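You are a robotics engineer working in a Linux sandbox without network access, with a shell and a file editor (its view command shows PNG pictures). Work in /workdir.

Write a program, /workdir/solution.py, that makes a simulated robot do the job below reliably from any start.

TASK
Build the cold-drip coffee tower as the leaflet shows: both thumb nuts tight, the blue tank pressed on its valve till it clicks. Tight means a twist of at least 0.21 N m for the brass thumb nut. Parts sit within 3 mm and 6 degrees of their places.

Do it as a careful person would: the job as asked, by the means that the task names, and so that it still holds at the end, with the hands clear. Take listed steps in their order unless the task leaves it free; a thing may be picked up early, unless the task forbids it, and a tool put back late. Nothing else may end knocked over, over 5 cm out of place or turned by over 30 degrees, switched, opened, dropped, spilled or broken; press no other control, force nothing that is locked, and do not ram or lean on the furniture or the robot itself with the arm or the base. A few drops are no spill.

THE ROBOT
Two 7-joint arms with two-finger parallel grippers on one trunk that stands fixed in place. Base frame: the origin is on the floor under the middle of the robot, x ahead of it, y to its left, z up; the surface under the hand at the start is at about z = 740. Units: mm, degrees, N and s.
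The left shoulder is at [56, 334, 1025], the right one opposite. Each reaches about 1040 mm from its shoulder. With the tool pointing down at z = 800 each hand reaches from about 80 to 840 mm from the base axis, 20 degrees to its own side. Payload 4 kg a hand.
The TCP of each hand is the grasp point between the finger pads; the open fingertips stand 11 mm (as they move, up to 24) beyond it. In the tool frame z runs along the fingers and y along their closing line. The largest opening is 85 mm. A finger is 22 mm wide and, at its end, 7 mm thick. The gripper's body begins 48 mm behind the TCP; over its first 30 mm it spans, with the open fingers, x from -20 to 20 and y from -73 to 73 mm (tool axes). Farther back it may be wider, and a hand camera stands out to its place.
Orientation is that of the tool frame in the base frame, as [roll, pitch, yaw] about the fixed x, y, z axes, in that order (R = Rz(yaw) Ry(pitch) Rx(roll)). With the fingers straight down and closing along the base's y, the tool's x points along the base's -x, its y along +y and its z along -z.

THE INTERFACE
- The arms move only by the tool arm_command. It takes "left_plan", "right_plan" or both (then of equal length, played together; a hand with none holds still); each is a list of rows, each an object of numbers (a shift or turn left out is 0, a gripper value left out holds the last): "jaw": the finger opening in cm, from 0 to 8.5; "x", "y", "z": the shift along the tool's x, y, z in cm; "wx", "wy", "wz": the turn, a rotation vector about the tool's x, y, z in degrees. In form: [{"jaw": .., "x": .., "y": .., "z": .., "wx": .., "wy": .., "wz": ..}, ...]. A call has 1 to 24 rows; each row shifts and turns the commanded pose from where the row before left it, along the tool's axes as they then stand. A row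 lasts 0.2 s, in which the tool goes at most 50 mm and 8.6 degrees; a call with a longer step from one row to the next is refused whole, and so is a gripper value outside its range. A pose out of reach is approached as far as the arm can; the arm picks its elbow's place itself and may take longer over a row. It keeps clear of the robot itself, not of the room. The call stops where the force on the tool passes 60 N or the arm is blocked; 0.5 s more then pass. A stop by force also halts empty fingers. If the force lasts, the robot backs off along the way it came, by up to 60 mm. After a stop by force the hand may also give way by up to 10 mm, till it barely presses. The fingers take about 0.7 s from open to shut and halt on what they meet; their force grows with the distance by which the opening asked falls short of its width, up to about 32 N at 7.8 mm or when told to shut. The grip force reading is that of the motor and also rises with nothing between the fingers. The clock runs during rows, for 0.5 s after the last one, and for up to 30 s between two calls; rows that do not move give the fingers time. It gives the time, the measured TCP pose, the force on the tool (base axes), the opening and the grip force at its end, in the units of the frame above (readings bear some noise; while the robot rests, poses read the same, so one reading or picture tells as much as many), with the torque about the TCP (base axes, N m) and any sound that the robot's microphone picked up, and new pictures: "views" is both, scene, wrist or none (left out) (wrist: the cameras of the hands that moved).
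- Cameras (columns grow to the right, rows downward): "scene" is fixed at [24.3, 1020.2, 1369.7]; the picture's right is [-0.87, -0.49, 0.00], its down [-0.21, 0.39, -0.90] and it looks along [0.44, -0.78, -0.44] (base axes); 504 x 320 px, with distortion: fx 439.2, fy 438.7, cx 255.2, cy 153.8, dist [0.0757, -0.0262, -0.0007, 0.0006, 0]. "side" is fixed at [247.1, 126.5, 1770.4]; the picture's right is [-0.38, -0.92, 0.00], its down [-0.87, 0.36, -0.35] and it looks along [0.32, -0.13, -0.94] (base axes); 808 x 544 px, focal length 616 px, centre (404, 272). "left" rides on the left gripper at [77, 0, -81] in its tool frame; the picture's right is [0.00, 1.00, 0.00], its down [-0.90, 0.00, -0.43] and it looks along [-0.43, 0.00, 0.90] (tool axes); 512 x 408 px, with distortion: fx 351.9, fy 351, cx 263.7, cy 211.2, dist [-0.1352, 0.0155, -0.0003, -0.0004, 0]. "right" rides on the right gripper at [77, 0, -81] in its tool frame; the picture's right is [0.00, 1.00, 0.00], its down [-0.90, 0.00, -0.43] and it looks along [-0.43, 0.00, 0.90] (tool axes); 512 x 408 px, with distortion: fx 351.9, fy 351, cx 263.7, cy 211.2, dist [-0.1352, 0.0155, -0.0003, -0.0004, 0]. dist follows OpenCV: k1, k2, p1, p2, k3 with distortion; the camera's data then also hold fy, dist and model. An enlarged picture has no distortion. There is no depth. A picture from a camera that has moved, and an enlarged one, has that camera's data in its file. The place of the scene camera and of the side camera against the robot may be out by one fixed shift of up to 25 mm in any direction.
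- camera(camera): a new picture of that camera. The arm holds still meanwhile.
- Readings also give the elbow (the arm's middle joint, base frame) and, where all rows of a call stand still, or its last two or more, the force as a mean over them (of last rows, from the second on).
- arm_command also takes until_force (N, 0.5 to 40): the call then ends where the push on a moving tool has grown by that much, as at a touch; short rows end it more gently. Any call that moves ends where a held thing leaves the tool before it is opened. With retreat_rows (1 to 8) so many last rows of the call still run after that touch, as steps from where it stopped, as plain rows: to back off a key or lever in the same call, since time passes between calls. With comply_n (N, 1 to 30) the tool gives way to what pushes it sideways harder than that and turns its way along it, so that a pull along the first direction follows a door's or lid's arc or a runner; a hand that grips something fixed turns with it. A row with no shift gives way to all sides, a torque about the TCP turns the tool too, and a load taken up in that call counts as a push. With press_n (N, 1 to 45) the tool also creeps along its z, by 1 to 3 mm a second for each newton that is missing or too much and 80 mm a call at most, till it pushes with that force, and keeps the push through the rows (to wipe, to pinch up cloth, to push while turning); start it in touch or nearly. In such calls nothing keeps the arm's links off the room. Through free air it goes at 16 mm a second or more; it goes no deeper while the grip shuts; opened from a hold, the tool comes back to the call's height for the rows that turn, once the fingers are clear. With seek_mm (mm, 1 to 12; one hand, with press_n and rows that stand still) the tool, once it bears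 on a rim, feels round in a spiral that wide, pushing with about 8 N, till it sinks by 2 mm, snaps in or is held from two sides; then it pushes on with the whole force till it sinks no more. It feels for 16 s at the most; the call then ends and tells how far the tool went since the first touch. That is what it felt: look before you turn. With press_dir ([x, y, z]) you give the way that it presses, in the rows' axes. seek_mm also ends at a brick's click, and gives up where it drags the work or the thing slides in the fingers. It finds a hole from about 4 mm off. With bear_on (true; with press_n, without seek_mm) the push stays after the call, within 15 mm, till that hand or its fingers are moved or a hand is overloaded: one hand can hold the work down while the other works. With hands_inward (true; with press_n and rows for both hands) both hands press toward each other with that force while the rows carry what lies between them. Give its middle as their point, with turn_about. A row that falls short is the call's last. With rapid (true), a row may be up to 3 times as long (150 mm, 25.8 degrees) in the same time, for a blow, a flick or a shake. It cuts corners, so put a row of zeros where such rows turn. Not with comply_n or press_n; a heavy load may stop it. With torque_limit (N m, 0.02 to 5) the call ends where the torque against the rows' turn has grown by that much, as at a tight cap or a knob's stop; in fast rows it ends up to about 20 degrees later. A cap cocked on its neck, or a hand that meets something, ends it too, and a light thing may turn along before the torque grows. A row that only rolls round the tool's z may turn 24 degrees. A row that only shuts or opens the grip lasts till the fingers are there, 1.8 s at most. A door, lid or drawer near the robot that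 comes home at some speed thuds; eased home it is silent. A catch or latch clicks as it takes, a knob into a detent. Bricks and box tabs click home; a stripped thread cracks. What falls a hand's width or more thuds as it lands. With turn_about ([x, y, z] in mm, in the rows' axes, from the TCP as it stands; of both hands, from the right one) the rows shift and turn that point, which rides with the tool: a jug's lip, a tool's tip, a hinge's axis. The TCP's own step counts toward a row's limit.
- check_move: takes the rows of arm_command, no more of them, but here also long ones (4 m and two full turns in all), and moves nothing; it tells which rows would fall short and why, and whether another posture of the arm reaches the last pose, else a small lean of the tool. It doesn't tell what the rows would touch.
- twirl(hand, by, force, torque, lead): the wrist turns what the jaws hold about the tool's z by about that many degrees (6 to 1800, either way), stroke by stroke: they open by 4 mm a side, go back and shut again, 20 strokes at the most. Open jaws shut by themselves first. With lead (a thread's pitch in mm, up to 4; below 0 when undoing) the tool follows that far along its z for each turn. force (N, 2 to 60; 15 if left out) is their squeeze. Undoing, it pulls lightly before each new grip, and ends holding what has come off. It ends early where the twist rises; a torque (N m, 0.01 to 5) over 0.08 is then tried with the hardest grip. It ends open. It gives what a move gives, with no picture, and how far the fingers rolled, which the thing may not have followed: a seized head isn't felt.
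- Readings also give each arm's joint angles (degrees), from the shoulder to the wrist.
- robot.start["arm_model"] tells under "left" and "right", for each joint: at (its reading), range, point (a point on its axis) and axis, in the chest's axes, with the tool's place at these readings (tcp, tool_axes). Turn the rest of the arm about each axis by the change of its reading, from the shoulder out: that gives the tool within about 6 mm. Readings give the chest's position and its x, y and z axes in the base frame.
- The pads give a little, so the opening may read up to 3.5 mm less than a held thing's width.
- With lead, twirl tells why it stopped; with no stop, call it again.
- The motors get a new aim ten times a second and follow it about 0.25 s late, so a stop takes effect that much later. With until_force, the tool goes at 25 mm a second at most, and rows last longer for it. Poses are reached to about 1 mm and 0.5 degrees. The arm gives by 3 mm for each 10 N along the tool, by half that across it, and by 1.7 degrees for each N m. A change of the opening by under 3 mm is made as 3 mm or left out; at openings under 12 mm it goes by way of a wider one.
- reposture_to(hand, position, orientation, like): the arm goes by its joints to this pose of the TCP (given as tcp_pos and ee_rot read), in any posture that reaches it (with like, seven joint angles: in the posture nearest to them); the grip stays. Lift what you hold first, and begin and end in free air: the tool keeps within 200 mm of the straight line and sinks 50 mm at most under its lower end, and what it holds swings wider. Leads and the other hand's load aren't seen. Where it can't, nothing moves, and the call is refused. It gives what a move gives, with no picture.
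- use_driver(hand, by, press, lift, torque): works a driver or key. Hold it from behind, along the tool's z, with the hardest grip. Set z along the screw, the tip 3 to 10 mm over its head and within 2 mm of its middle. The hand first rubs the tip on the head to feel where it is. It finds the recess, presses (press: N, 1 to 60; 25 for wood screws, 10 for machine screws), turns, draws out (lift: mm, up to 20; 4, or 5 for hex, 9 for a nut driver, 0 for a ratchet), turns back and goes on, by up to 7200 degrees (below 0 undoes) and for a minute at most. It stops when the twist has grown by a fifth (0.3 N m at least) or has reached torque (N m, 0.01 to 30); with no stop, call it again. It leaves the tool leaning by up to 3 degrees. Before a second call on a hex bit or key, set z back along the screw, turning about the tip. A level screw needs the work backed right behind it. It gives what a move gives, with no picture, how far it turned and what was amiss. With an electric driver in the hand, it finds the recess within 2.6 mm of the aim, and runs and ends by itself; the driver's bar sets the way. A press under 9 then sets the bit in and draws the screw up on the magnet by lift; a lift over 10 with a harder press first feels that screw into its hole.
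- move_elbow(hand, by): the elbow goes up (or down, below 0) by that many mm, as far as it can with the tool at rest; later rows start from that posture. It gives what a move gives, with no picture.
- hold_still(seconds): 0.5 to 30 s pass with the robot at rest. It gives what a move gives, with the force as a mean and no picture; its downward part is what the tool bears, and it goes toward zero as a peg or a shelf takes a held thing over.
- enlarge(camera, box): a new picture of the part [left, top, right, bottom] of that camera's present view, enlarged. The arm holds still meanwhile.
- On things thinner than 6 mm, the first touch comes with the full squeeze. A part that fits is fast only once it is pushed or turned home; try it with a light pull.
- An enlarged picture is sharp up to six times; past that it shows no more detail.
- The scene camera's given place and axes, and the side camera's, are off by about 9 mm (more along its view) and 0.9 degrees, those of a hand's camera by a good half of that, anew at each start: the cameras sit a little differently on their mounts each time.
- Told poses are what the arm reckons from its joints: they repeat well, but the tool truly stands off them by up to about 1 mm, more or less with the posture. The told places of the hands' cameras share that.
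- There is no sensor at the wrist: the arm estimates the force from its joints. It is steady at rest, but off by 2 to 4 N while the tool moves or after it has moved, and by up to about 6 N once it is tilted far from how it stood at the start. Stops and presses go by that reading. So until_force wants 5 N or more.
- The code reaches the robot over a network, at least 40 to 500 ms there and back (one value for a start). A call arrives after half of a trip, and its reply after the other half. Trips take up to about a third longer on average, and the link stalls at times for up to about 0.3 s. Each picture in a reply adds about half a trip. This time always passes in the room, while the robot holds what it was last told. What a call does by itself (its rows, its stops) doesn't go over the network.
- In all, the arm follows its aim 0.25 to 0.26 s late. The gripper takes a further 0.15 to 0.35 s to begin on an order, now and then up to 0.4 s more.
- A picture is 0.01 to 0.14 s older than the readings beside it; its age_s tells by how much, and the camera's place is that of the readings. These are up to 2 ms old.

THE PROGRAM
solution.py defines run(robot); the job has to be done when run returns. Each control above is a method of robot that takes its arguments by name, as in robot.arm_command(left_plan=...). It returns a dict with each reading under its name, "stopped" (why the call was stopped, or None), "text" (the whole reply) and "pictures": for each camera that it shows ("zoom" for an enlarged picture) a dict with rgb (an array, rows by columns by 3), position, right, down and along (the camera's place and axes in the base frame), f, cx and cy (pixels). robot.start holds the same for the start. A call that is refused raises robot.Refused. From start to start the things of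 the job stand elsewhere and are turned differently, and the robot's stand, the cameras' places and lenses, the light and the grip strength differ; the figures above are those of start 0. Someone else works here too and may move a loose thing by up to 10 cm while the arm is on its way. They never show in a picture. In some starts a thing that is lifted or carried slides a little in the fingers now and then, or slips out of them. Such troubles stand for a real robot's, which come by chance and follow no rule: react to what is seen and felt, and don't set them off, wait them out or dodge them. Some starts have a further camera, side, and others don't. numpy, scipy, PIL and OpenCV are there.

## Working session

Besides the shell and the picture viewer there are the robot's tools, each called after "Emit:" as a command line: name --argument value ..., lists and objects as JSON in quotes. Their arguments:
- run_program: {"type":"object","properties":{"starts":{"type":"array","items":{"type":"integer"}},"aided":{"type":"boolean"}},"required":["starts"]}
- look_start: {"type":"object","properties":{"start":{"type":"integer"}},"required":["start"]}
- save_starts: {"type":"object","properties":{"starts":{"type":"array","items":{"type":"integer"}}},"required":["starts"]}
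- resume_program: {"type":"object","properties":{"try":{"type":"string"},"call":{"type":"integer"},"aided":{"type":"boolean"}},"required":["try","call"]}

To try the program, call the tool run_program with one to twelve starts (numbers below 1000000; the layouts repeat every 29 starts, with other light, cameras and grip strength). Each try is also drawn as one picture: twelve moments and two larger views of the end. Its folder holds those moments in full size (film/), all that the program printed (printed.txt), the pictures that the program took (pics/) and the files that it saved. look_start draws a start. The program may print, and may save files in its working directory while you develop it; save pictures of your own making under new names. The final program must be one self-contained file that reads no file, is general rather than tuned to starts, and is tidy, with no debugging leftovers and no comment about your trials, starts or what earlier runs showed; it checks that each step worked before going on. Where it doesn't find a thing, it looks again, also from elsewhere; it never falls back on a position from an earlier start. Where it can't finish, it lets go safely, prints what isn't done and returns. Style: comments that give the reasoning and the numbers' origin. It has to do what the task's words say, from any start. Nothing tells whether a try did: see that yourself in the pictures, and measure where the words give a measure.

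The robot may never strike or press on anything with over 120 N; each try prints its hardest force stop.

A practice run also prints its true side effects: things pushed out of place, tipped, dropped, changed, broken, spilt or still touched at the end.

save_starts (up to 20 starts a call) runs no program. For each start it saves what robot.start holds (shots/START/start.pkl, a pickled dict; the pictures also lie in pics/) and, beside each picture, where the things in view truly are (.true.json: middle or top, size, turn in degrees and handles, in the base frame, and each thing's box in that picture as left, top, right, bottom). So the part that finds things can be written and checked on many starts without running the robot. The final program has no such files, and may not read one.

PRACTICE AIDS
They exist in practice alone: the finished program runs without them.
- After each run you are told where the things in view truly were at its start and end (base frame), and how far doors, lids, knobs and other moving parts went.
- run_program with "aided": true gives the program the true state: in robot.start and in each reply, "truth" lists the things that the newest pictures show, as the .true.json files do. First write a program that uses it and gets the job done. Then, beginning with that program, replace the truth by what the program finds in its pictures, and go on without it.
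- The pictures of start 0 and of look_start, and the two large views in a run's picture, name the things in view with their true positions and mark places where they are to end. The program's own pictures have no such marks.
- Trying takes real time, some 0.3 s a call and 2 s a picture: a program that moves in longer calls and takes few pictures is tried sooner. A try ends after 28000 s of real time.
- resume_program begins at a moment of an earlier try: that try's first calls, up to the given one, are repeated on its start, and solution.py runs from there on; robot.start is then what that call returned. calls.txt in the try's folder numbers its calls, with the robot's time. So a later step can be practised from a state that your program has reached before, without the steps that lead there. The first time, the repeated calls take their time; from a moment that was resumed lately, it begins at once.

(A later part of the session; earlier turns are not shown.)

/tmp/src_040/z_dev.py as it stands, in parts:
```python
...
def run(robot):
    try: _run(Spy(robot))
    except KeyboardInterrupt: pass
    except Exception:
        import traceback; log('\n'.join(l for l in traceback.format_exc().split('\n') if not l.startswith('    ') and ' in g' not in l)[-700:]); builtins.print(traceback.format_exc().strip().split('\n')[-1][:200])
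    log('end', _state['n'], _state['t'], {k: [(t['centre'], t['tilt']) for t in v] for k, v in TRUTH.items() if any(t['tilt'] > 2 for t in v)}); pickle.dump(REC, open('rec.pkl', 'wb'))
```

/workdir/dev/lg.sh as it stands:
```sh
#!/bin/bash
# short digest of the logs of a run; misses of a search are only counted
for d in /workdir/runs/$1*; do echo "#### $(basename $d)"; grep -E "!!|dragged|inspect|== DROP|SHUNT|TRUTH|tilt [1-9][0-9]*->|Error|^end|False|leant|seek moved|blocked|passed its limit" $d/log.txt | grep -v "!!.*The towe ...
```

```bash
cd /workdir; sed -i "s/log('end', _state\['n'\], _state\['t'\],/import resource; log('end', _state['n'], _state['t'], f'{resource.getrusage(0).ru_maxrss \/\/ 1000}MB',/" src/z_dev.py; grep -n "log('end'" src/z_dev.py | cut -c1-150; ./mk.sh; dev/lg.sh 040 150 30
```

```text
122:    import resource; log('end', _state['n'], _state['t'], f'{resource.getrusage(0).ru_maxrss // 1000}MB', {k: [(t['centre'], t['tilt']) for t in v
#### 040_start123
 !! #149 the dark board is not where it should be.
 seek moved [-2.6 -0.3 -0.4]
end 540 1373.8 {}
#### 040_start124
end 520 1210 {}
#### 040_start125
 dragged to [581 -72] 25
 !! #372 SLIP
end 563 1382.3 {}
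#### 040_start126
 !! #213 the filter was stopped on its way down: stopped in row 8 (left hand): the held thing left the tool; the commanded pose is now the measured on
 #267 ins filter at [476 112] m=1.04 tilt 109 err [-0.6 2.5 -0.2] tilt 107
 TRUTH odd {'filter': [([467, 121, 752], 107)]}
 plan filter at [478 108] right pitch -44 az 127->120 cost 20 RELAY [482 76] tilt 109->12
end 614 1446.4 {}
#### 040_start127
end 489 1135.2 {}
#### 040_start128
 !! #92 SLIP
 #147 ins carafe at [564 212] m=1.71 tilt 90 err [ 0.6 -0.5 -0.5] tilt 90
 TRUTH odd {'carafe': [([580, 217, 769], 90)]}
 plan carafe at [566 190] left pitch -44 az 62->-90 cost 15.5 RELAY [560 200] tilt 90->0
end 637 1454.3 {}
#### 040_start129
 dragged to [616 12] -78
end 570 1292.1 {}
#### 040_start130
#### 040_start131
end 511 1403.6 {}
#### 040_start132
 !! #283 SLIP
end 611 1429.5 {}
#### 040_start133
 dragged to [564 19] 2
 !! #323 the pale board is not seen clearly in the fingers.
end 626 1602.2 {}
#### 040_start134
 dragged to [620 20] 78
 !! #501 the valve is not where it should be.
 #557 ins valve at [ 680 -492] m=1.12 tilt 127 err [-0.4 0.9 -0.1] tilt 128
 TRUTH odd {'valve': [([686, -493, 758], 128)]}
 plan valve at [ 701 -487] right pitch 28 az 20->90 cost 18.5 RELAY [ 640 -422] tilt 127->57
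 #591 ins valve at [ 640 -440] m=1.14 tilt 58 err [-0.3 0.7 -0.3] tilt 57
 plan valve at [ 641 -423] right pitch -44 az 266->-0 cost 8 RELAY [ 640 -420] tilt 58->0
 !! #636 SLIP
 #687 ins valve at [ 652 -368] m=1.26 tilt 57 err [-0.4 0.3 0.2] tilt 56
 TRUTH odd {'valve': [([653, -368, 755], 56)]}
 plan valve at [ 649 -385] right pitch -44 az 77->-0 cost 8 RELAY [ 620 -380] tilt 57->0
 !! #809 SLIP
end 871 1975.1 {}
```

```bash
cd /workdir; grep -n -B12 -A10 "seek moved" runs/040_start123/log.txt | cut -c1-220; echo; grep -n -B8 -A8 "#323 Look" runs/040_start133/log.txt | cut -c1-220
```

```text
97-== #329 t=639.6 install ('nut', 'pale board', -70.0)
98-  plan nut at [ 373. -246.] left pitch 0 az -68->-57 cost 5.1 
99-    #333 fit nut approach m=1.30 d=[2.2 0.6 0. ] err [0.6 0.3 0. ] tilt 0
100-    #336 fit nut grip m=0.98 d=[ 0. -0.  0.] err [0.6 0.2 0. ] tilt 0
101-    #340 fit nut grip m=0.98 d=[0.4 0.4 0. ] err [0.  0.7 0. ] tilt 1
102-    #344 fit pale board insert m=1.54 d=[1.2 0.6 0. ] a=-0.56 err [0.6 0.1 0. ] tilt 0 dyaw -0.9
103-    #345 fit stud insert m=1.38 d=[ 0.2 -1.2  0. ] err [0.1 0.7 0. ] tilt 0
104-    #347 hold nut m=1.19/0.98 d=[ 0.4 -0.6 -1.2] a=[ 0.   0.1 -0. ] err [0.7 0.1 1.1] tilt 1
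105-      #351 arm_command ['stopped in row 6 (left hand): touch'] F [-1.2, 0.8, 1.7] [-0.19, -0.25, 0.04] [401.9, -133.4, 982.3] 27.6 
106-  #351 lower short 1.6 lateral [0.4 0.1] F [-1.2, 0.8, 1.7]
107-    #352 in situ nut m=1.20/0.98 [0. 0. 0.] short 1.5 err [0.6 0.1 1.5] tilt 0
108-      #353 arm_command ['the left tool went since the first touch: [-2.3, -0.2, -0.2]', 'stopped in row 1 (left hand): it sank and bears again, or is held from two sides'] F [-0.7, -2.9, 0.6] [-0.08, -0.08, 0.06] [39
109:  seek moved [-2.6 -0.3 -0.4] time: 690.0 None
110-      #355 arm_command ['stopped in row 3 (left hand): touch'] F [-0.9, -0.1, 1.2] [-0.09, -0.06, 0.09] [399.2, -133.7, 981.9] 27.6 
111-  #355 lower short 1.2 lateral [-2.3 -0.2] F [-0.9, -0.1, 1.2]
112-      #357 twirl ['fingers rolled: 140.0', 'strokes: 2'] F [-1.6, -0.9, -2.2] [-0.01, -0.15, -0.01] [399.4, -134.1, 981.4] 41.6 [40.8, 42.4, -28.2, 60.7, 18.7, 81.2, 58.7]
113-      #359 twirl ['fingers rolled: 140.0', 'strokes: 2'] F [-1.4, 0.2, -2.5] [-0.18, -0.2, 0.14] [400.1, -133.5, 980.5] 41.6 [40.9, 42.0, -28.0, 61.3, 18.8, 80.5, 58.2]
114-      #361 twirl ['fingers rolled: 140.0', 'strokes: 2'] F [0.2, 1.3, -0.4] [-0.3, 0.05, 0.05] [399.3, -134.2, 980.4] 41.2 [40.9, 42.3, -27.9, 60.9, 18.6, 80.9, 58.4]
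115-      #363 twirl ['fingers rolled: 140.0', 'strokes: 2'] F [-1.4, 0.1, -0.8] [-0.12, -0.19, 0.1] [399.7, -133.7, 980.3] 41.6 [40.9, 42.3, -27.9, 60.8, 18.5, 81.0, 58.7]
116-      #365 twirl ['fingers rolled: 140.0', 'strokes: 2'] F [-2.4, 0.3, -2.7] [-0.15, -0.32, 0.15] [399.7, -133.8, 979.6] 41.6 [40.7, 42.2, -27.9, 61.3, 18.4, 80.5, 58.6]
117-      #367 twirl ['fingers rolled: 140.0', 'strokes: 2'] F [-1.0, 0.9, -1.3] [-0.13, -0.1, 0.06] [399.7, -133.8, 979.4] 41.2 [40.9, 42.2, -27.8, 61.3, 18.6, 80.5, 58.6]
118-      #369 twirl ['fingers rolled: 140.0', 'strokes: 2'] F [-1.5, 0.0, -1.5] [-0.15, -0.24, 0.11] [399.4, -134.3, 979.1] 41.6 [40.8, 42.2, -27.8, 61.4, 18.3, 80.3, 58.6]
119-      #371 twirl ['fingers rolled: 140.0', 'strokes: 2'] F [-2.0, 0.8, -0.7] [-0.21, -0.2, 0.09] [399.7, -133.2, 978.9] 41.6 [40.9, 42.0, -27.7, 61.7, 18.6, 80.1, 58.4]

87-    #307 fit spreader insert m=2.47 d=[0.4 0.1 0. ] err [-0.9  1.   0.5] tilt 0
88-== #307 t=617.9 install ('pale board', 'base', 0)
89-  plan pale board at [ 550. -159.] left pitch 20 az -87->2 cost 8.6 
90-    #309 fit post measure_posts m=2.43 d=[ 1.3 -1.1  0. ] err [-0.2  1.1  0. ] tilt 0
91-    #311 fit post measure_posts m=2.27 d=[ 1.2 -1.1  0. ] err [-0.2  1.4  0. ] tilt 0
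92-    #313 fit pale board approach m=2.80 d=[-1.2  1.1  0. ] a=0.08 err [-0.8  1.3  0. ] tilt 0 dyaw 0.2
93-    #316 fit pale board grip m=2.65 d=[-0.1 -0.4  0. ] a=0.00 err [-0.9  0.9  0. ] tilt 0 dyaw 0.2
94-    #319 fit pale board grip m=2.59 d=[-0.1  0.1  0. ] a=0.04 err [-0.9  1.   0. ] tilt 0 dyaw 0.2
95:  !! #323 Looking again: the pale board is not seen clearly in the fingers.
96-      #327 arm_command ['stopped in row 12 (left hand): touch'] F [0.2, 1.6, 0.6] [-0.55, -0.2, -0.04] [548.8, -154.7, 769.3] 58.0 
97-      #328 arm_command ['stopped in row 5 (left hand): touch'] F [-0.8, 2.5, -0.6] [-0.41, -0.2, 0.03] [549.1, -154.6, 769.3] 58.0 
98-  #328 lower short 4.5 lateral [-0.3  0.3] F [-0.8, 2.5, -0.6]
99-    #334 reposture left elbow off [ 16. -49.   5.]
100-  #356 inspect pale board at [ 549. -158.  740.] 12s m=2.67 tilt 0 low -0.3 err [ 0.6 -0.1  0.1] tilt 0 dyaw -0.2
101-  survey #356 worst [('nut', np.float64(1.5)), ('lid', np.float64(1.3))] tube [array([ 451., -280.])]
102-  base err [0.2 0.8 0. ] tilt 0 dyaw -0.0
103-  plan pale board at [ 550. -158.] right pitch 20 az -87->2 cost 11.2 
```

Emit:
run_program --starts '[130,101,135,145,146,147,148,149,150,151]' --aided true

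```text
start 130: the program ran to its end; ended at 1514 s after 618 calls; force stops 0; side effects: none; picture: runs/041_start130/film.png
truly, at the start (base frame, mm): tower base middle [633.0, -42.0, 849.0], turned -101.0 degrees; clear carafe middle [771.0, -125.0, 770.0], turned 162.0 degrees; black funnel middle [497.0, 10.0, 748.0], turned -87.0 degrees; dark shelf board middle [546.0, 189.0, 746.0], turned 122.0 degrees; amber grounds cup middle [764.0, 60.0, 767.0], turned -157.0 degrees; mesh filter middle [930.0, 144.0, 761.0], turned -95.0 degrees; white drip spreader middle [702.0, 240.0, 747.0], turned -154.0 degrees; pale shelf board middle [644.0, -285.0, 746.0], turned -89.0 degrees; steel drip valve middle [731.0, -423.0, 761.0], turned 162.0 degrees; wooden tank lid middle [553.0, -207.0, 752.0], turned -138.0 degrees; brass thumb nut middle [409.0, -104.0, 747.0], turned 167.0 degrees; brass thumb nut middle [444.0, -287.0, 747.0], turned -128.0 degrees; blue water tank middle [755.0, -284.0, 773.0], turned 109.0 degrees
truly, at the end (base frame, mm): tower base middle [623.0, -40.0, 849.0], turned -95.0 degrees; clear carafe middle [624.0, -39.0, 792.0], turned -166.0 degrees; black funnel middle [624.0, -38.0, 822.0], turned -92.0 degrees; dark shelf board middle [624.0, -40.0, 858.0], turned 85.0 degrees; amber grounds cup middle [624.0, -40.0, 869.0], turned 168.0 degrees; mesh filter middle [624.0, -40.0, 866.0], turned -113.0 degrees; white drip spreader middle [624.0, -40.0, 896.0], turned 164.0 degrees; pale shelf board middle [624.0, -39.0, 942.0], turned -95.0 degrees; steel drip valve middle [624.0, -39.0, 947.0], turned -166.0 degrees; wooden tank lid middle [624.0, -39.0, 1023.0], turned -106.0 degrees; brass thumb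 nut middle [617.0, -109.0, 955.0], turned 108.0 degrees; brass thumb nut middle [630.0, 30.0, 955.0], turned -117.0 degrees; blue water tank middle [624.0, -39.0, 985.0], turned 134.0 degrees
The tower stands, with both nuts tight and the tank clicked home.

start 101: the program ran to its end; ended at 1402 s after 545 calls; force stops 0; side effects: none; picture: runs/041_start101/film.png
truly, at the start (base frame, mm): tower base middle [633.0, -42.0, 849.0], turned -101.0 degrees; clear carafe middle [771.0, -125.0, 770.0], turned 162.0 degrees; black funnel middle [497.0, 10.0, 748.0], turned -87.0 degrees; dark shelf board middle [546.0, 189.0, 746.0], turned 122.0 degrees; amber grounds cup middle [764.0, 60.0, 767.0], turned -157.0 degrees; mesh filter middle [930.0, 144.0, 761.0], turned -95.0 degrees; white drip spreader middle [702.0, 240.0, 747.0], turned -154.0 degrees; pale shelf board middle [644.0, -285.0, 746.0], turned -89.0 degrees; steel drip valve middle [731.0, -423.0, 761.0], turned 162.0 degrees; wooden tank lid middle [553.0, -207.0, 752.0], turned -138.0 degrees; brass thumb nut middle [409.0, -104.0, 747.0], turned 167.0 degrees; brass thumb nut middle [444.0, -287.0, 747.0], turned -128.0 degrees; blue water tank middle [755.0, -284.0, 773.0], turned 109.0 degrees
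truly, at the end (base frame, mm): tower base middle [633.0, -42.0, 849.0], turned -101.0 degrees; clear carafe middle [633.0, -41.0, 792.0], turned -172.0 degrees; black funnel middle [633.0, -41.0, 822.0], turned -106.0 degrees; dark shelf board middle [633.0, -43.0, 858.0], turned 80.0 degrees; amber grounds cup middle [634.0, -43.0, 869.0], turned 162.0 degrees; mesh filter middle [634.0, -43.0, 866.0], turned -113.0 degrees; white drip spreader middle [634.0, -43.0, 896.0], turned 158.0 degrees; pale shelf board middle [634.0, -42.0, 942.0], turned -101.0 degrees; steel drip valve middle [634.0, -42.0, 947.0], turned -163.0 degrees; wooden tank lid middle [634.0, -43.0, 1023.0], turned -134.0 degrees; brass thumb nut middle [620.0, -111.0, 955.0], turned 106.0 degrees; brass thumb nut middle [646.0, 27.0, 955.0], turned -92.0 degrees; blue water tank middle [634.0, -42.0, 985.0], turned 128.0 degrees
The tower stands, with both nuts tight and the tank clicked home.

start 135: the program ran to its end; ended at 1467 s after 559 calls; force stops 0; side effects: none; picture: runs/041_start135/film.png
truly, at the start (base frame, mm): tower base middle [557.0, -62.0, 849.0], turned -97.0 degrees; clear carafe middle [514.0, 165.0, 770.0], turned -33.0 degrees; black funnel middle [440.0, 80.0, 748.0], turned -92.0 degrees; dark shelf board middle [667.0, 188.0, 746.0], turned -77.0 degrees; amber grounds cup middle [719.0, 3.0, 767.0], turned -81.0 degrees; mesh filter middle [378.0, 257.0, 761.0], turned -142.0 degrees; white drip spreader middle [495.0, 259.0, 747.0], turned 63.0 degrees; pale shelf board middle [605.0, -426.0, 746.0], turned -118.0 degrees; steel drip valve middle [729.0, -307.0, 761.0], turned -103.0 degrees; wooden tank lid middle [677.0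, -102.0, 752.0], turned 115.0 degrees; brass thumb nut middle [449.0, -29.0, 747.0], turned -124.0 degrees; brass thumb nut middle [471.0, -531.0, 747.0], turned -115.0 degrees; blue water tank middle [431.0, -119.0, 773.0], turned -122.0 degrees
truly, at the end (base frame, mm): tower base middle [557.0, -61.0, 849.0], turned -97.0 degrees; clear carafe middle [557.0, -62.0, 792.0], turned -40.0 degrees; black funnel middle [557.0, -62.0, 822.0], turned -114.0 degrees; dark shelf board middle [557.0, -61.0, 858.0], turned -97.0 degrees; amber grounds cup middle [557.0, -61.0, 869.0], turned -66.0 degrees; mesh filter middle [557.0, -61.0, 866.0], turned -175.0 degrees; white drip spreader middle [557.0, -62.0, 896.0], turned 40.0 degrees; pale shelf board middle [556.0, -61.0, 942.0], turned -97.0 degrees; steel drip valve middle [557.0, -61.0, 947.0], turned -72.0 degrees; wooden tank lid middle [556.0, -61.0, 1023.0], turned 123.0 degrees; brass thumb nut middle [548.0, -131.0, 955.0], turned 177.0 degrees; brass thumb nut middle [565.0, 8.0, 955.0], turned -75.0 degrees; blue water tank middle [557.0, -61.0, 985.0], turned -167.0 degrees
The tower stands, with both nuts tight and the tank clicked home.

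start 145: the program ran to its end; ended at 1373 s after 559 calls; force stops 0; side effects: none; picture: runs/041_start145/film.png
truly, at the start (base frame, mm): tower base middle [585.0, -19.0, 849.0], turned -89.0 degrees; clear carafe middle [386.0, 224.0, 770.0], turned 93.0 degrees; black funnel middle [513.0, 252.0, 748.0], turned -127.0 degrees; dark shelf board middle [451.0, 26.0, 746.0], turned -74.0 degrees; amber grounds cup middle [502.0, 366.0, 767.0], turned -151.0 degrees; mesh filter middle [719.0, -11.0, 761.0], turned 171.0 degrees; white drip spreader middle [644.0, 321.0, 747.0], turned 113.0 degrees; pale shelf board middle [487.0, -417.0, 746.0], turned -23.0 degrees; steel drip valve middle [562.0, -254.0, 761.0], turned 50.0 degrees; wooden tank lid middle [760.0, -216.0, 752.0], turned 39.0 degrees; brass thumb nut middle [351.0, -22.0, 747.0], turned -124.0 degrees; brass thumb nut middle [417.0, -168.0, 747.0], turned 177.0 degrees; blue water tank middle [670.0, 173.0, 773.0], turned -41.0 degrees
truly, at the end (base frame, mm): tower base middle [585.0, -19.0, 849.0], turned -89.0 degrees; clear carafe middle [585.0, -20.0, 792.0], turned 87.0 degrees; black funnel middle [585.0, -21.0, 822.0], turned -142.0 degrees; dark shelf board middle [585.0, -20.0, 858.0], turned -89.0 degrees; amber grounds cup middle [585.0, -21.0, 869.0], turned 173.0 degrees; mesh filter middle [585.0, -20.0, 866.0], turned -173.0 degrees; white drip spreader middle [586.0, -21.0, 896.0], turned 84.0 degrees; pale shelf board middle [585.0, -20.0, 942.0], turned 91.0 degrees; steel drip valve middle [586.0, -19.0, 947.0], turned 66.0 degrees; wooden tank lid middle [586.0, -20.0, 1023.0], turned 62.0 degrees; brass thumb nut middle [584.0, 51.0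, 955.0], turned -135.0 degrees; brass thumb nut middle [587.0, -89.0, 955.0], turned 137.0 degrees; blue water tank middle [586.0, -19.0, 985.0], turned -55.0 degrees
The tower stands, with both nuts tight and the tank clicked home.

start 146: the program ran to its end; ended at 1403 s after 639 calls; force stops 0; side effects: none; picture: runs/041_start146/film.png
truly, at the start (base frame, mm): tower base middle [685.0, -262.0, 849.0], turned 96.0 degrees; clear carafe middle [801.0, 9.0, 770.0], turned 87.0 degrees; black funnel middle [465.0, 48.0, 748.0], turned 38.0 degrees; dark shelf board middle [734.0, 131.0, 746.0], turned -161.0 degrees; amber grounds cup middle [556.0, 310.0, 767.0], turned 171.0 degrees; mesh filter middle [705.0, 296.0, 761.0], turned -161.0 degrees; white drip spreader middle [571.0, 141.0, 747.0], turned 41.0 degrees; pale shelf board middle [613.0, -502.0, 746.0], turned -3.0 degrees; steel drip valve middle [567.0, -394.0, 761.0], turned -153.0 degrees; wooden tank lid middle [716.0, -67.0, 752.0], turned -101.0 degrees; brass thumb nut middle [598.0, -63.0, 747.0], turned -24.0 degrees; brass thumb nut middle [520.0, -97.0, 747.0], turned -78.0 degrees; blue water tank middle [519.0, -300.0, 773.0], turned -140.0 degrees
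truly, at the end (base frame, mm): tower base middle [685.0, -262.0, 849.0], turned 96.0 degrees; clear carafe middle [686.0, -262.0, 792.0], turned 79.0 degrees; black funnel middle [686.0, -262.0, 822.0], turned 29.0 degrees; dark shelf board middle [686.0, -262.0, 858.0], turned -84.0 degrees; amber grounds cup middle [686.0, -262.0, 869.0], turned 170.0 degrees; mesh filter middle [686.0, -263.0, 866.0], turned 167.0 degrees; white drip spreader middle [686.0, -262.0, 896.0], turned 46.0 degrees; pale shelf board middle [685.0, -263.0, 942.0], turned 96.0 degrees; steel drip valve middle [685.0, -262.0, 947.0], turned 161.0 degrees; wooden tank lid middle [686.0, -262.0, 1023.0], turned -118.0 degrees; brass thumb nut middle [678.0, -193.0, 955.0], turned -69.0 degrees; brass thumb nut middle [692.0, -332.0, 955.0], turned -149.0 degrees; blue water tank middle [685.0, -262.0, 985.0], turned -149.0 degrees
The tower stands, with both nuts tight and the tank clicked home.

start 147: the program ran to its end; ended at 1229 s after 548 calls; force stops 0; side effects: none; picture: runs/041_start147/film.png
truly, at the start (base frame, mm): tower base middle [562.0, -55.0, 849.0], turned -178.0 degrees; clear carafe middle [612.0, 89.0, 770.0], turned -109.0 degrees; black funnel middle [438.0, 160.0, 748.0], turned -136.0 degrees; dark shelf board middle [441.0, 350.0, 746.0], turned -55.0 degrees; amber grounds cup middle [736.0, 33.0, 767.0], turned 9.0 degrees; mesh filter middle [672.0, 412.0, 761.0], turned -87.0 degrees; white drip spreader middle [740.0, 234.0, 747.0], turned 143.0 degrees; pale shelf board middle [561.0, -243.0, 746.0], turned -94.0 degrees; steel drip valve middle [651.0, -344.0, 761.0], turned 80.0 degrees; wooden tank lid middle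 [733.0, -68.0, 752.0], turned -115.0 degrees; brass thumb nut middle [747.0, -283.0, 747.0], turned -55.0 degrees; brass thumb nut middle [394.0, -105.0, 747.0], turned 145.0 degrees; blue water tank middle [674.0, -226.0, 773.0], turned 0.0 degrees
truly, at the end (base frame, mm): tower base middle [562.0, -55.0, 849.0], turned -178.0 degrees; clear carafe middle [562.0, -55.0, 792.0], turned -114.0 degrees; black funnel middle [563.0, -55.0, 822.0], turned -135.0 degrees; dark shelf board middle [563.0, -55.0, 858.0], turned 2.0 degrees; amber grounds cup middle [562.0, -55.0, 869.0], turned -11.0 degrees; mesh filter middle [561.0, -55.0, 866.0], turned -130.0 degrees; white drip spreader middle [561.0, -56.0, 896.0], turned 115.0 degrees; pale shelf board middle [563.0, -56.0, 942.0], turned -178.0 degrees; steel drip valve middle [562.0, -55.0, 947.0], turned 111.0 degrees; wooden tank lid middle [563.0, -55.0, 1023.0], turned -79.0 degrees; brass thumb nut middle [632.0, -52.0, 955.0], turned -14.0 degrees; brass thumb nut middle [492.0, -57.0, 955.0], turned 171.0 degrees; blue water tank middle [562.0, -55.0, 985.0], turned 16.0 degrees
The tower stands, with both nuts tight and the tank clicked home.

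start 148: the program ran to its end; ended at 1786 s after 722 calls; force stops 0; side effects: none; picture: runs/041_start148/film.png
truly, at the start (base frame, mm): tower base middle [695.0, 56.0, 849.0], turned -100.0 degrees; clear carafe middle [519.0, 274.0, 770.0], turned 103.0 degrees; black funnel middle [530.0, 402.0, 748.0], turned -78.0 degrees; dark shelf board middle [674.0, 449.0, 746.0], turned -104.0 degrees; amber grounds cup middle [511.0, 88.0, 767.0], turned -23.0 degrees; mesh filter middle [821.0, 296.0, 761.0], turned -82.0 degrees; white drip spreader middle [673.0, 246.0, 747.0], turned -157.0 degrees; pale shelf board middle [562.0, -76.0, 746.0], turned -98.0 degrees; steel drip valve middle [773.0, -309.0, 761.0], turned 127.0 degrees; wooden tank lid middle [687.0, -231.0, 752.0], turned 29.0 degrees; brass thumb nut middle [603.0, -246.0, 747.0], turned 35.0 degrees; brass thumb nut middle [485.0, -34.0, 747.0], turned 82.0 degrees; blue water tank middle [719.0, -121.0, 773.0], turned -32.0 degrees
truly, at the end (base frame, mm): tower base middle [640.0, 83.0, 849.0], turned -124.0 degrees; clear carafe middle [640.0, 83.0, 792.0], turned 144.0 degrees; black funnel middle [640.0, 82.0, 822.0], turned -59.0 degrees; dark shelf board middle [641.0, 83.0, 858.0], turned -124.0 degrees; amber grounds cup middle [641.0, 83.0, 869.0], turned 73.0 degrees; mesh filter middle [642.0, 84.0, 866.0], turned -80.0 degrees; white drip spreader middle [641.0, 83.0, 896.0], turned 168.0 degrees; pale shelf board middle [640.0, 83.0, 942.0], turned -124.0 degrees; steel drip valve middle [641.0, 82.0, 947.0], turned 154.0 degrees; wooden tank lid middle [640.0, 82.0, 1023.0], turned 20.0 degrees; brass thumb nut middle [679.0, 141.0, 955.0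], turned 33.0 degrees; brass thumb nut middle [601.0, 25.0, 955.0], turned 97.0 degrees; blue water tank middle [641.0, 82.0, 985.0], turned -20.0 degrees
The tower stands, with both nuts tight and the tank clicked home.

start 149: the program ran to its end; ended at 1325 s after 502 calls; force stops 0; side effects: none; picture: runs/041_start149/film.png
truly, at the start (base frame, mm): tower base middle [520.0, -47.0, 849.0], turned -71.0 degrees; clear carafe middle [586.0, 114.0, 770.0], turned 2.0 degrees; black funnel middle [796.0, 382.0, 748.0], turned 123.0 degrees; dark shelf board middle [547.0, 285.0, 746.0], turned 66.0 degrees; amber grounds cup middle [703.0, 89.0, 767.0], turned -38.0 degrees; mesh filter middle [676.0, -52.0, 761.0], turned -156.0 degrees; white drip spreader middle [719.0, 200.0, 747.0], turned 30.0 degrees; pale shelf board middle [702.0, -317.0, 746.0], turned -94.0 degrees; steel drip valve middle [594.0, -344.0, 761.0], turned 45.0 degrees; wooden tank lid middle [460.0, -237.0, 752.0], turned -52.0 degrees; brass thumb nut middle [470.0, -346.0, 747.0], turned -7.0 degrees; brass thumb nut middle [421.0, -366.0, 747.0], turned -7.0 degrees; blue water tank middle [657.0, -169.0, 773.0], turned 172.0 degrees
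truly, at the end (base frame, mm): tower base middle [520.0, -47.0, 849.0], turned -71.0 degrees; clear carafe middle [520.0, -47.0, 792.0], turned 29.0 degrees; black funnel middle [520.0, -47.0, 822.0], turned 90.0 degrees; dark shelf board middle [521.0, -47.0, 858.0], turned -71.0 degrees; amber grounds cup middle [521.0, -47.0, 869.0], turned -48.0 degrees; mesh filter middle [521.0, -47.0, 866.0], turned -129.0 degrees; white drip spreader middle [522.0, -47.0, 896.0], turned 4.0 degrees; pale shelf board middle [521.0, -47.0, 942.0], turned -71.0 degrees; steel drip valve middle [521.0, -47.0, 947.0], turned 56.0 degrees; wooden tank lid middle [522.0, -46.0, 1023.0], turned -48.0 degrees; brass thumb nut middle [497.0, 19.0, 955.0], turned 27.0 degrees; brass thumb nut middle [543.0, -113.0, 955.0], turned -24.0 degrees; blue water tank middle [521.0, -47.0, 985.0], turned -169.0 degrees
The tower stands, with both nuts tight and the tank clicked home.

start 150: the program ran to its end; ended at 1576 s after 705 calls; force stops 0; side effects: none; picture: runs/041_start150/film.png
truly, at the start (base frame, mm): tower base middle [729.0, -75.0, 849.0], turned 180.0 degrees; clear carafe middle [838.0, 141.0, 770.0], turned -10.0 degrees; black funnel middle [541.0, 9.0, 748.0], turned 120.0 degrees; dark shelf board middle [695.0, 179.0, 746.0], turned -22.0 degrees; amber grounds cup middle [526.0, 236.0, 767.0], turned -177.0 degrees; mesh filter middle [472.0, 130.0, 761.0], turned -81.0 degrees; white drip spreader middle [634.0, 69.0, 747.0], turned -78.0 degrees; pale shelf board middle [802.0, -294.0, 746.0], turned -96.0 degrees; steel drip valve middle [527.0, -234.0, 761.0], turned 20.0 degrees; wooden tank lid middle [691.0, -353.0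, 752.0], turned 132.0 degrees; brass thumb nut middle [594.0, -123.0, 747.0], turned 96.0 degrees; brass thumb nut middle [587.0, -366.0, 747.0], turned -19.0 degrees; blue water tank middle [707.0, -580.0, 773.0], turned -176.0 degrees
truly, at the end (base frame, mm): tower base middle [582.0, -91.0, 849.0], turned -176.0 degrees; clear carafe middle [583.0, -91.0, 792.0], turned 68.0 degrees; black funnel middle [583.0, -92.0, 822.0], turned 86.0 degrees; dark shelf board middle [583.0, -91.0, 858.0], turned 4.0 degrees; amber grounds cup middle [583.0, -91.0, 869.0], turned -180.0 degrees; mesh filter middle [583.0, -91.0, 866.0], turned -106.0 degrees; white drip spreader middle [583.0, -91.0, 896.0], turned -89.0 degrees; pale shelf board middle [583.0, -91.0, 942.0], turned -176.0 degrees; steel drip valve middle [583.0, -92.0, 947.0], turned 24.0 degrees; wooden tank lid middle [582.0, -92.0, 1023.0], turned 144.0 degrees; brass thumb nut middle [652.0, -86.0, 955.0], turned 104.0 degrees; brass thumb nut middle [513.0, -96.0, 955.0], turned -22.0 degrees; blue water tank middle [583.0, -92.0, 985.0], turned -127.0 degrees
The tower stands, with both nuts tight and the tank clicked home.

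start 151: the program ran to its end; ended at 1359 s after 550 calls; force stops 0; side effects: none; picture: runs/041_start151/film.png
truly, at the start (base frame, mm): tower base middle [648.0, -9.0, 849.0], turned -152.0 degrees; clear carafe middle [487.0, 72.0, 770.0], turned -180.0 degrees; black funnel middle [470.0, 248.0, 748.0], turned 84.0 degrees; dark shelf board middle [572.0, 210.0, 746.0], turned -101.0 degrees; amber grounds cup middle [405.0, 60.0, 767.0], turned 96.0 degrees; mesh filter middle [701.0, 210.0, 761.0], turned -84.0 degrees; white drip spreader middle [713.0, 295.0, 747.0], turned -145.0 degrees; pale shelf board middle [548.0, -226.0, 746.0], turned -146.0 degrees; steel drip valve middle [632.0, -353.0, 761.0], turned -74.0 degrees; wooden tank lid middle [472.0, -83.0, 752.0], turned -75.0 degrees; brass thumb nut middle [391.0, -5.0, 747.0], turned -75.0 degrees; brass thumb nut middle [378.0, -78.0, 747.0], turned 99.0 degrees; blue water tank middle [460.0, -373.0, 773.0], turned -121.0 degrees
truly, at the end (base frame, mm): tower base middle [627.0, 36.0, 849.0], turned -123.0 degrees; clear carafe middle [627.0, 37.0, 792.0], turned 163.0 degrees; black funnel middle [627.0, 37.0, 822.0], turned 44.0 degrees; dark shelf board middle [627.0, 35.0, 858.0], turned -123.0 degrees; amber grounds cup middle [627.0, 36.0, 869.0], turned 64.0 degrees; mesh filter middle [627.0, 36.0, 866.0], turned -140.0 degrees; white drip spreader middle [627.0, 37.0, 896.0], turned -119.0 degrees; pale shelf board middle [627.0, 36.0, 942.0], turned -123.0 degrees; steel drip valve middle [628.0, 35.0, 947.0], turned -47.0 degrees; wooden tank lid middle [628.0, 35.0, 1023.0], turned -48.0 degrees; brass thumb nut middle [589.0, -23.0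, 955.0], turned -130.0 degrees; brass thumb nut middle [665.0, 94.0, 955.0], turned 110.0 degrees; blue water tank middle [628.0, 35.0, 985.0], turned -124.0 degrees
The tower stands, with both nuts tight and the tank clicked home.
```

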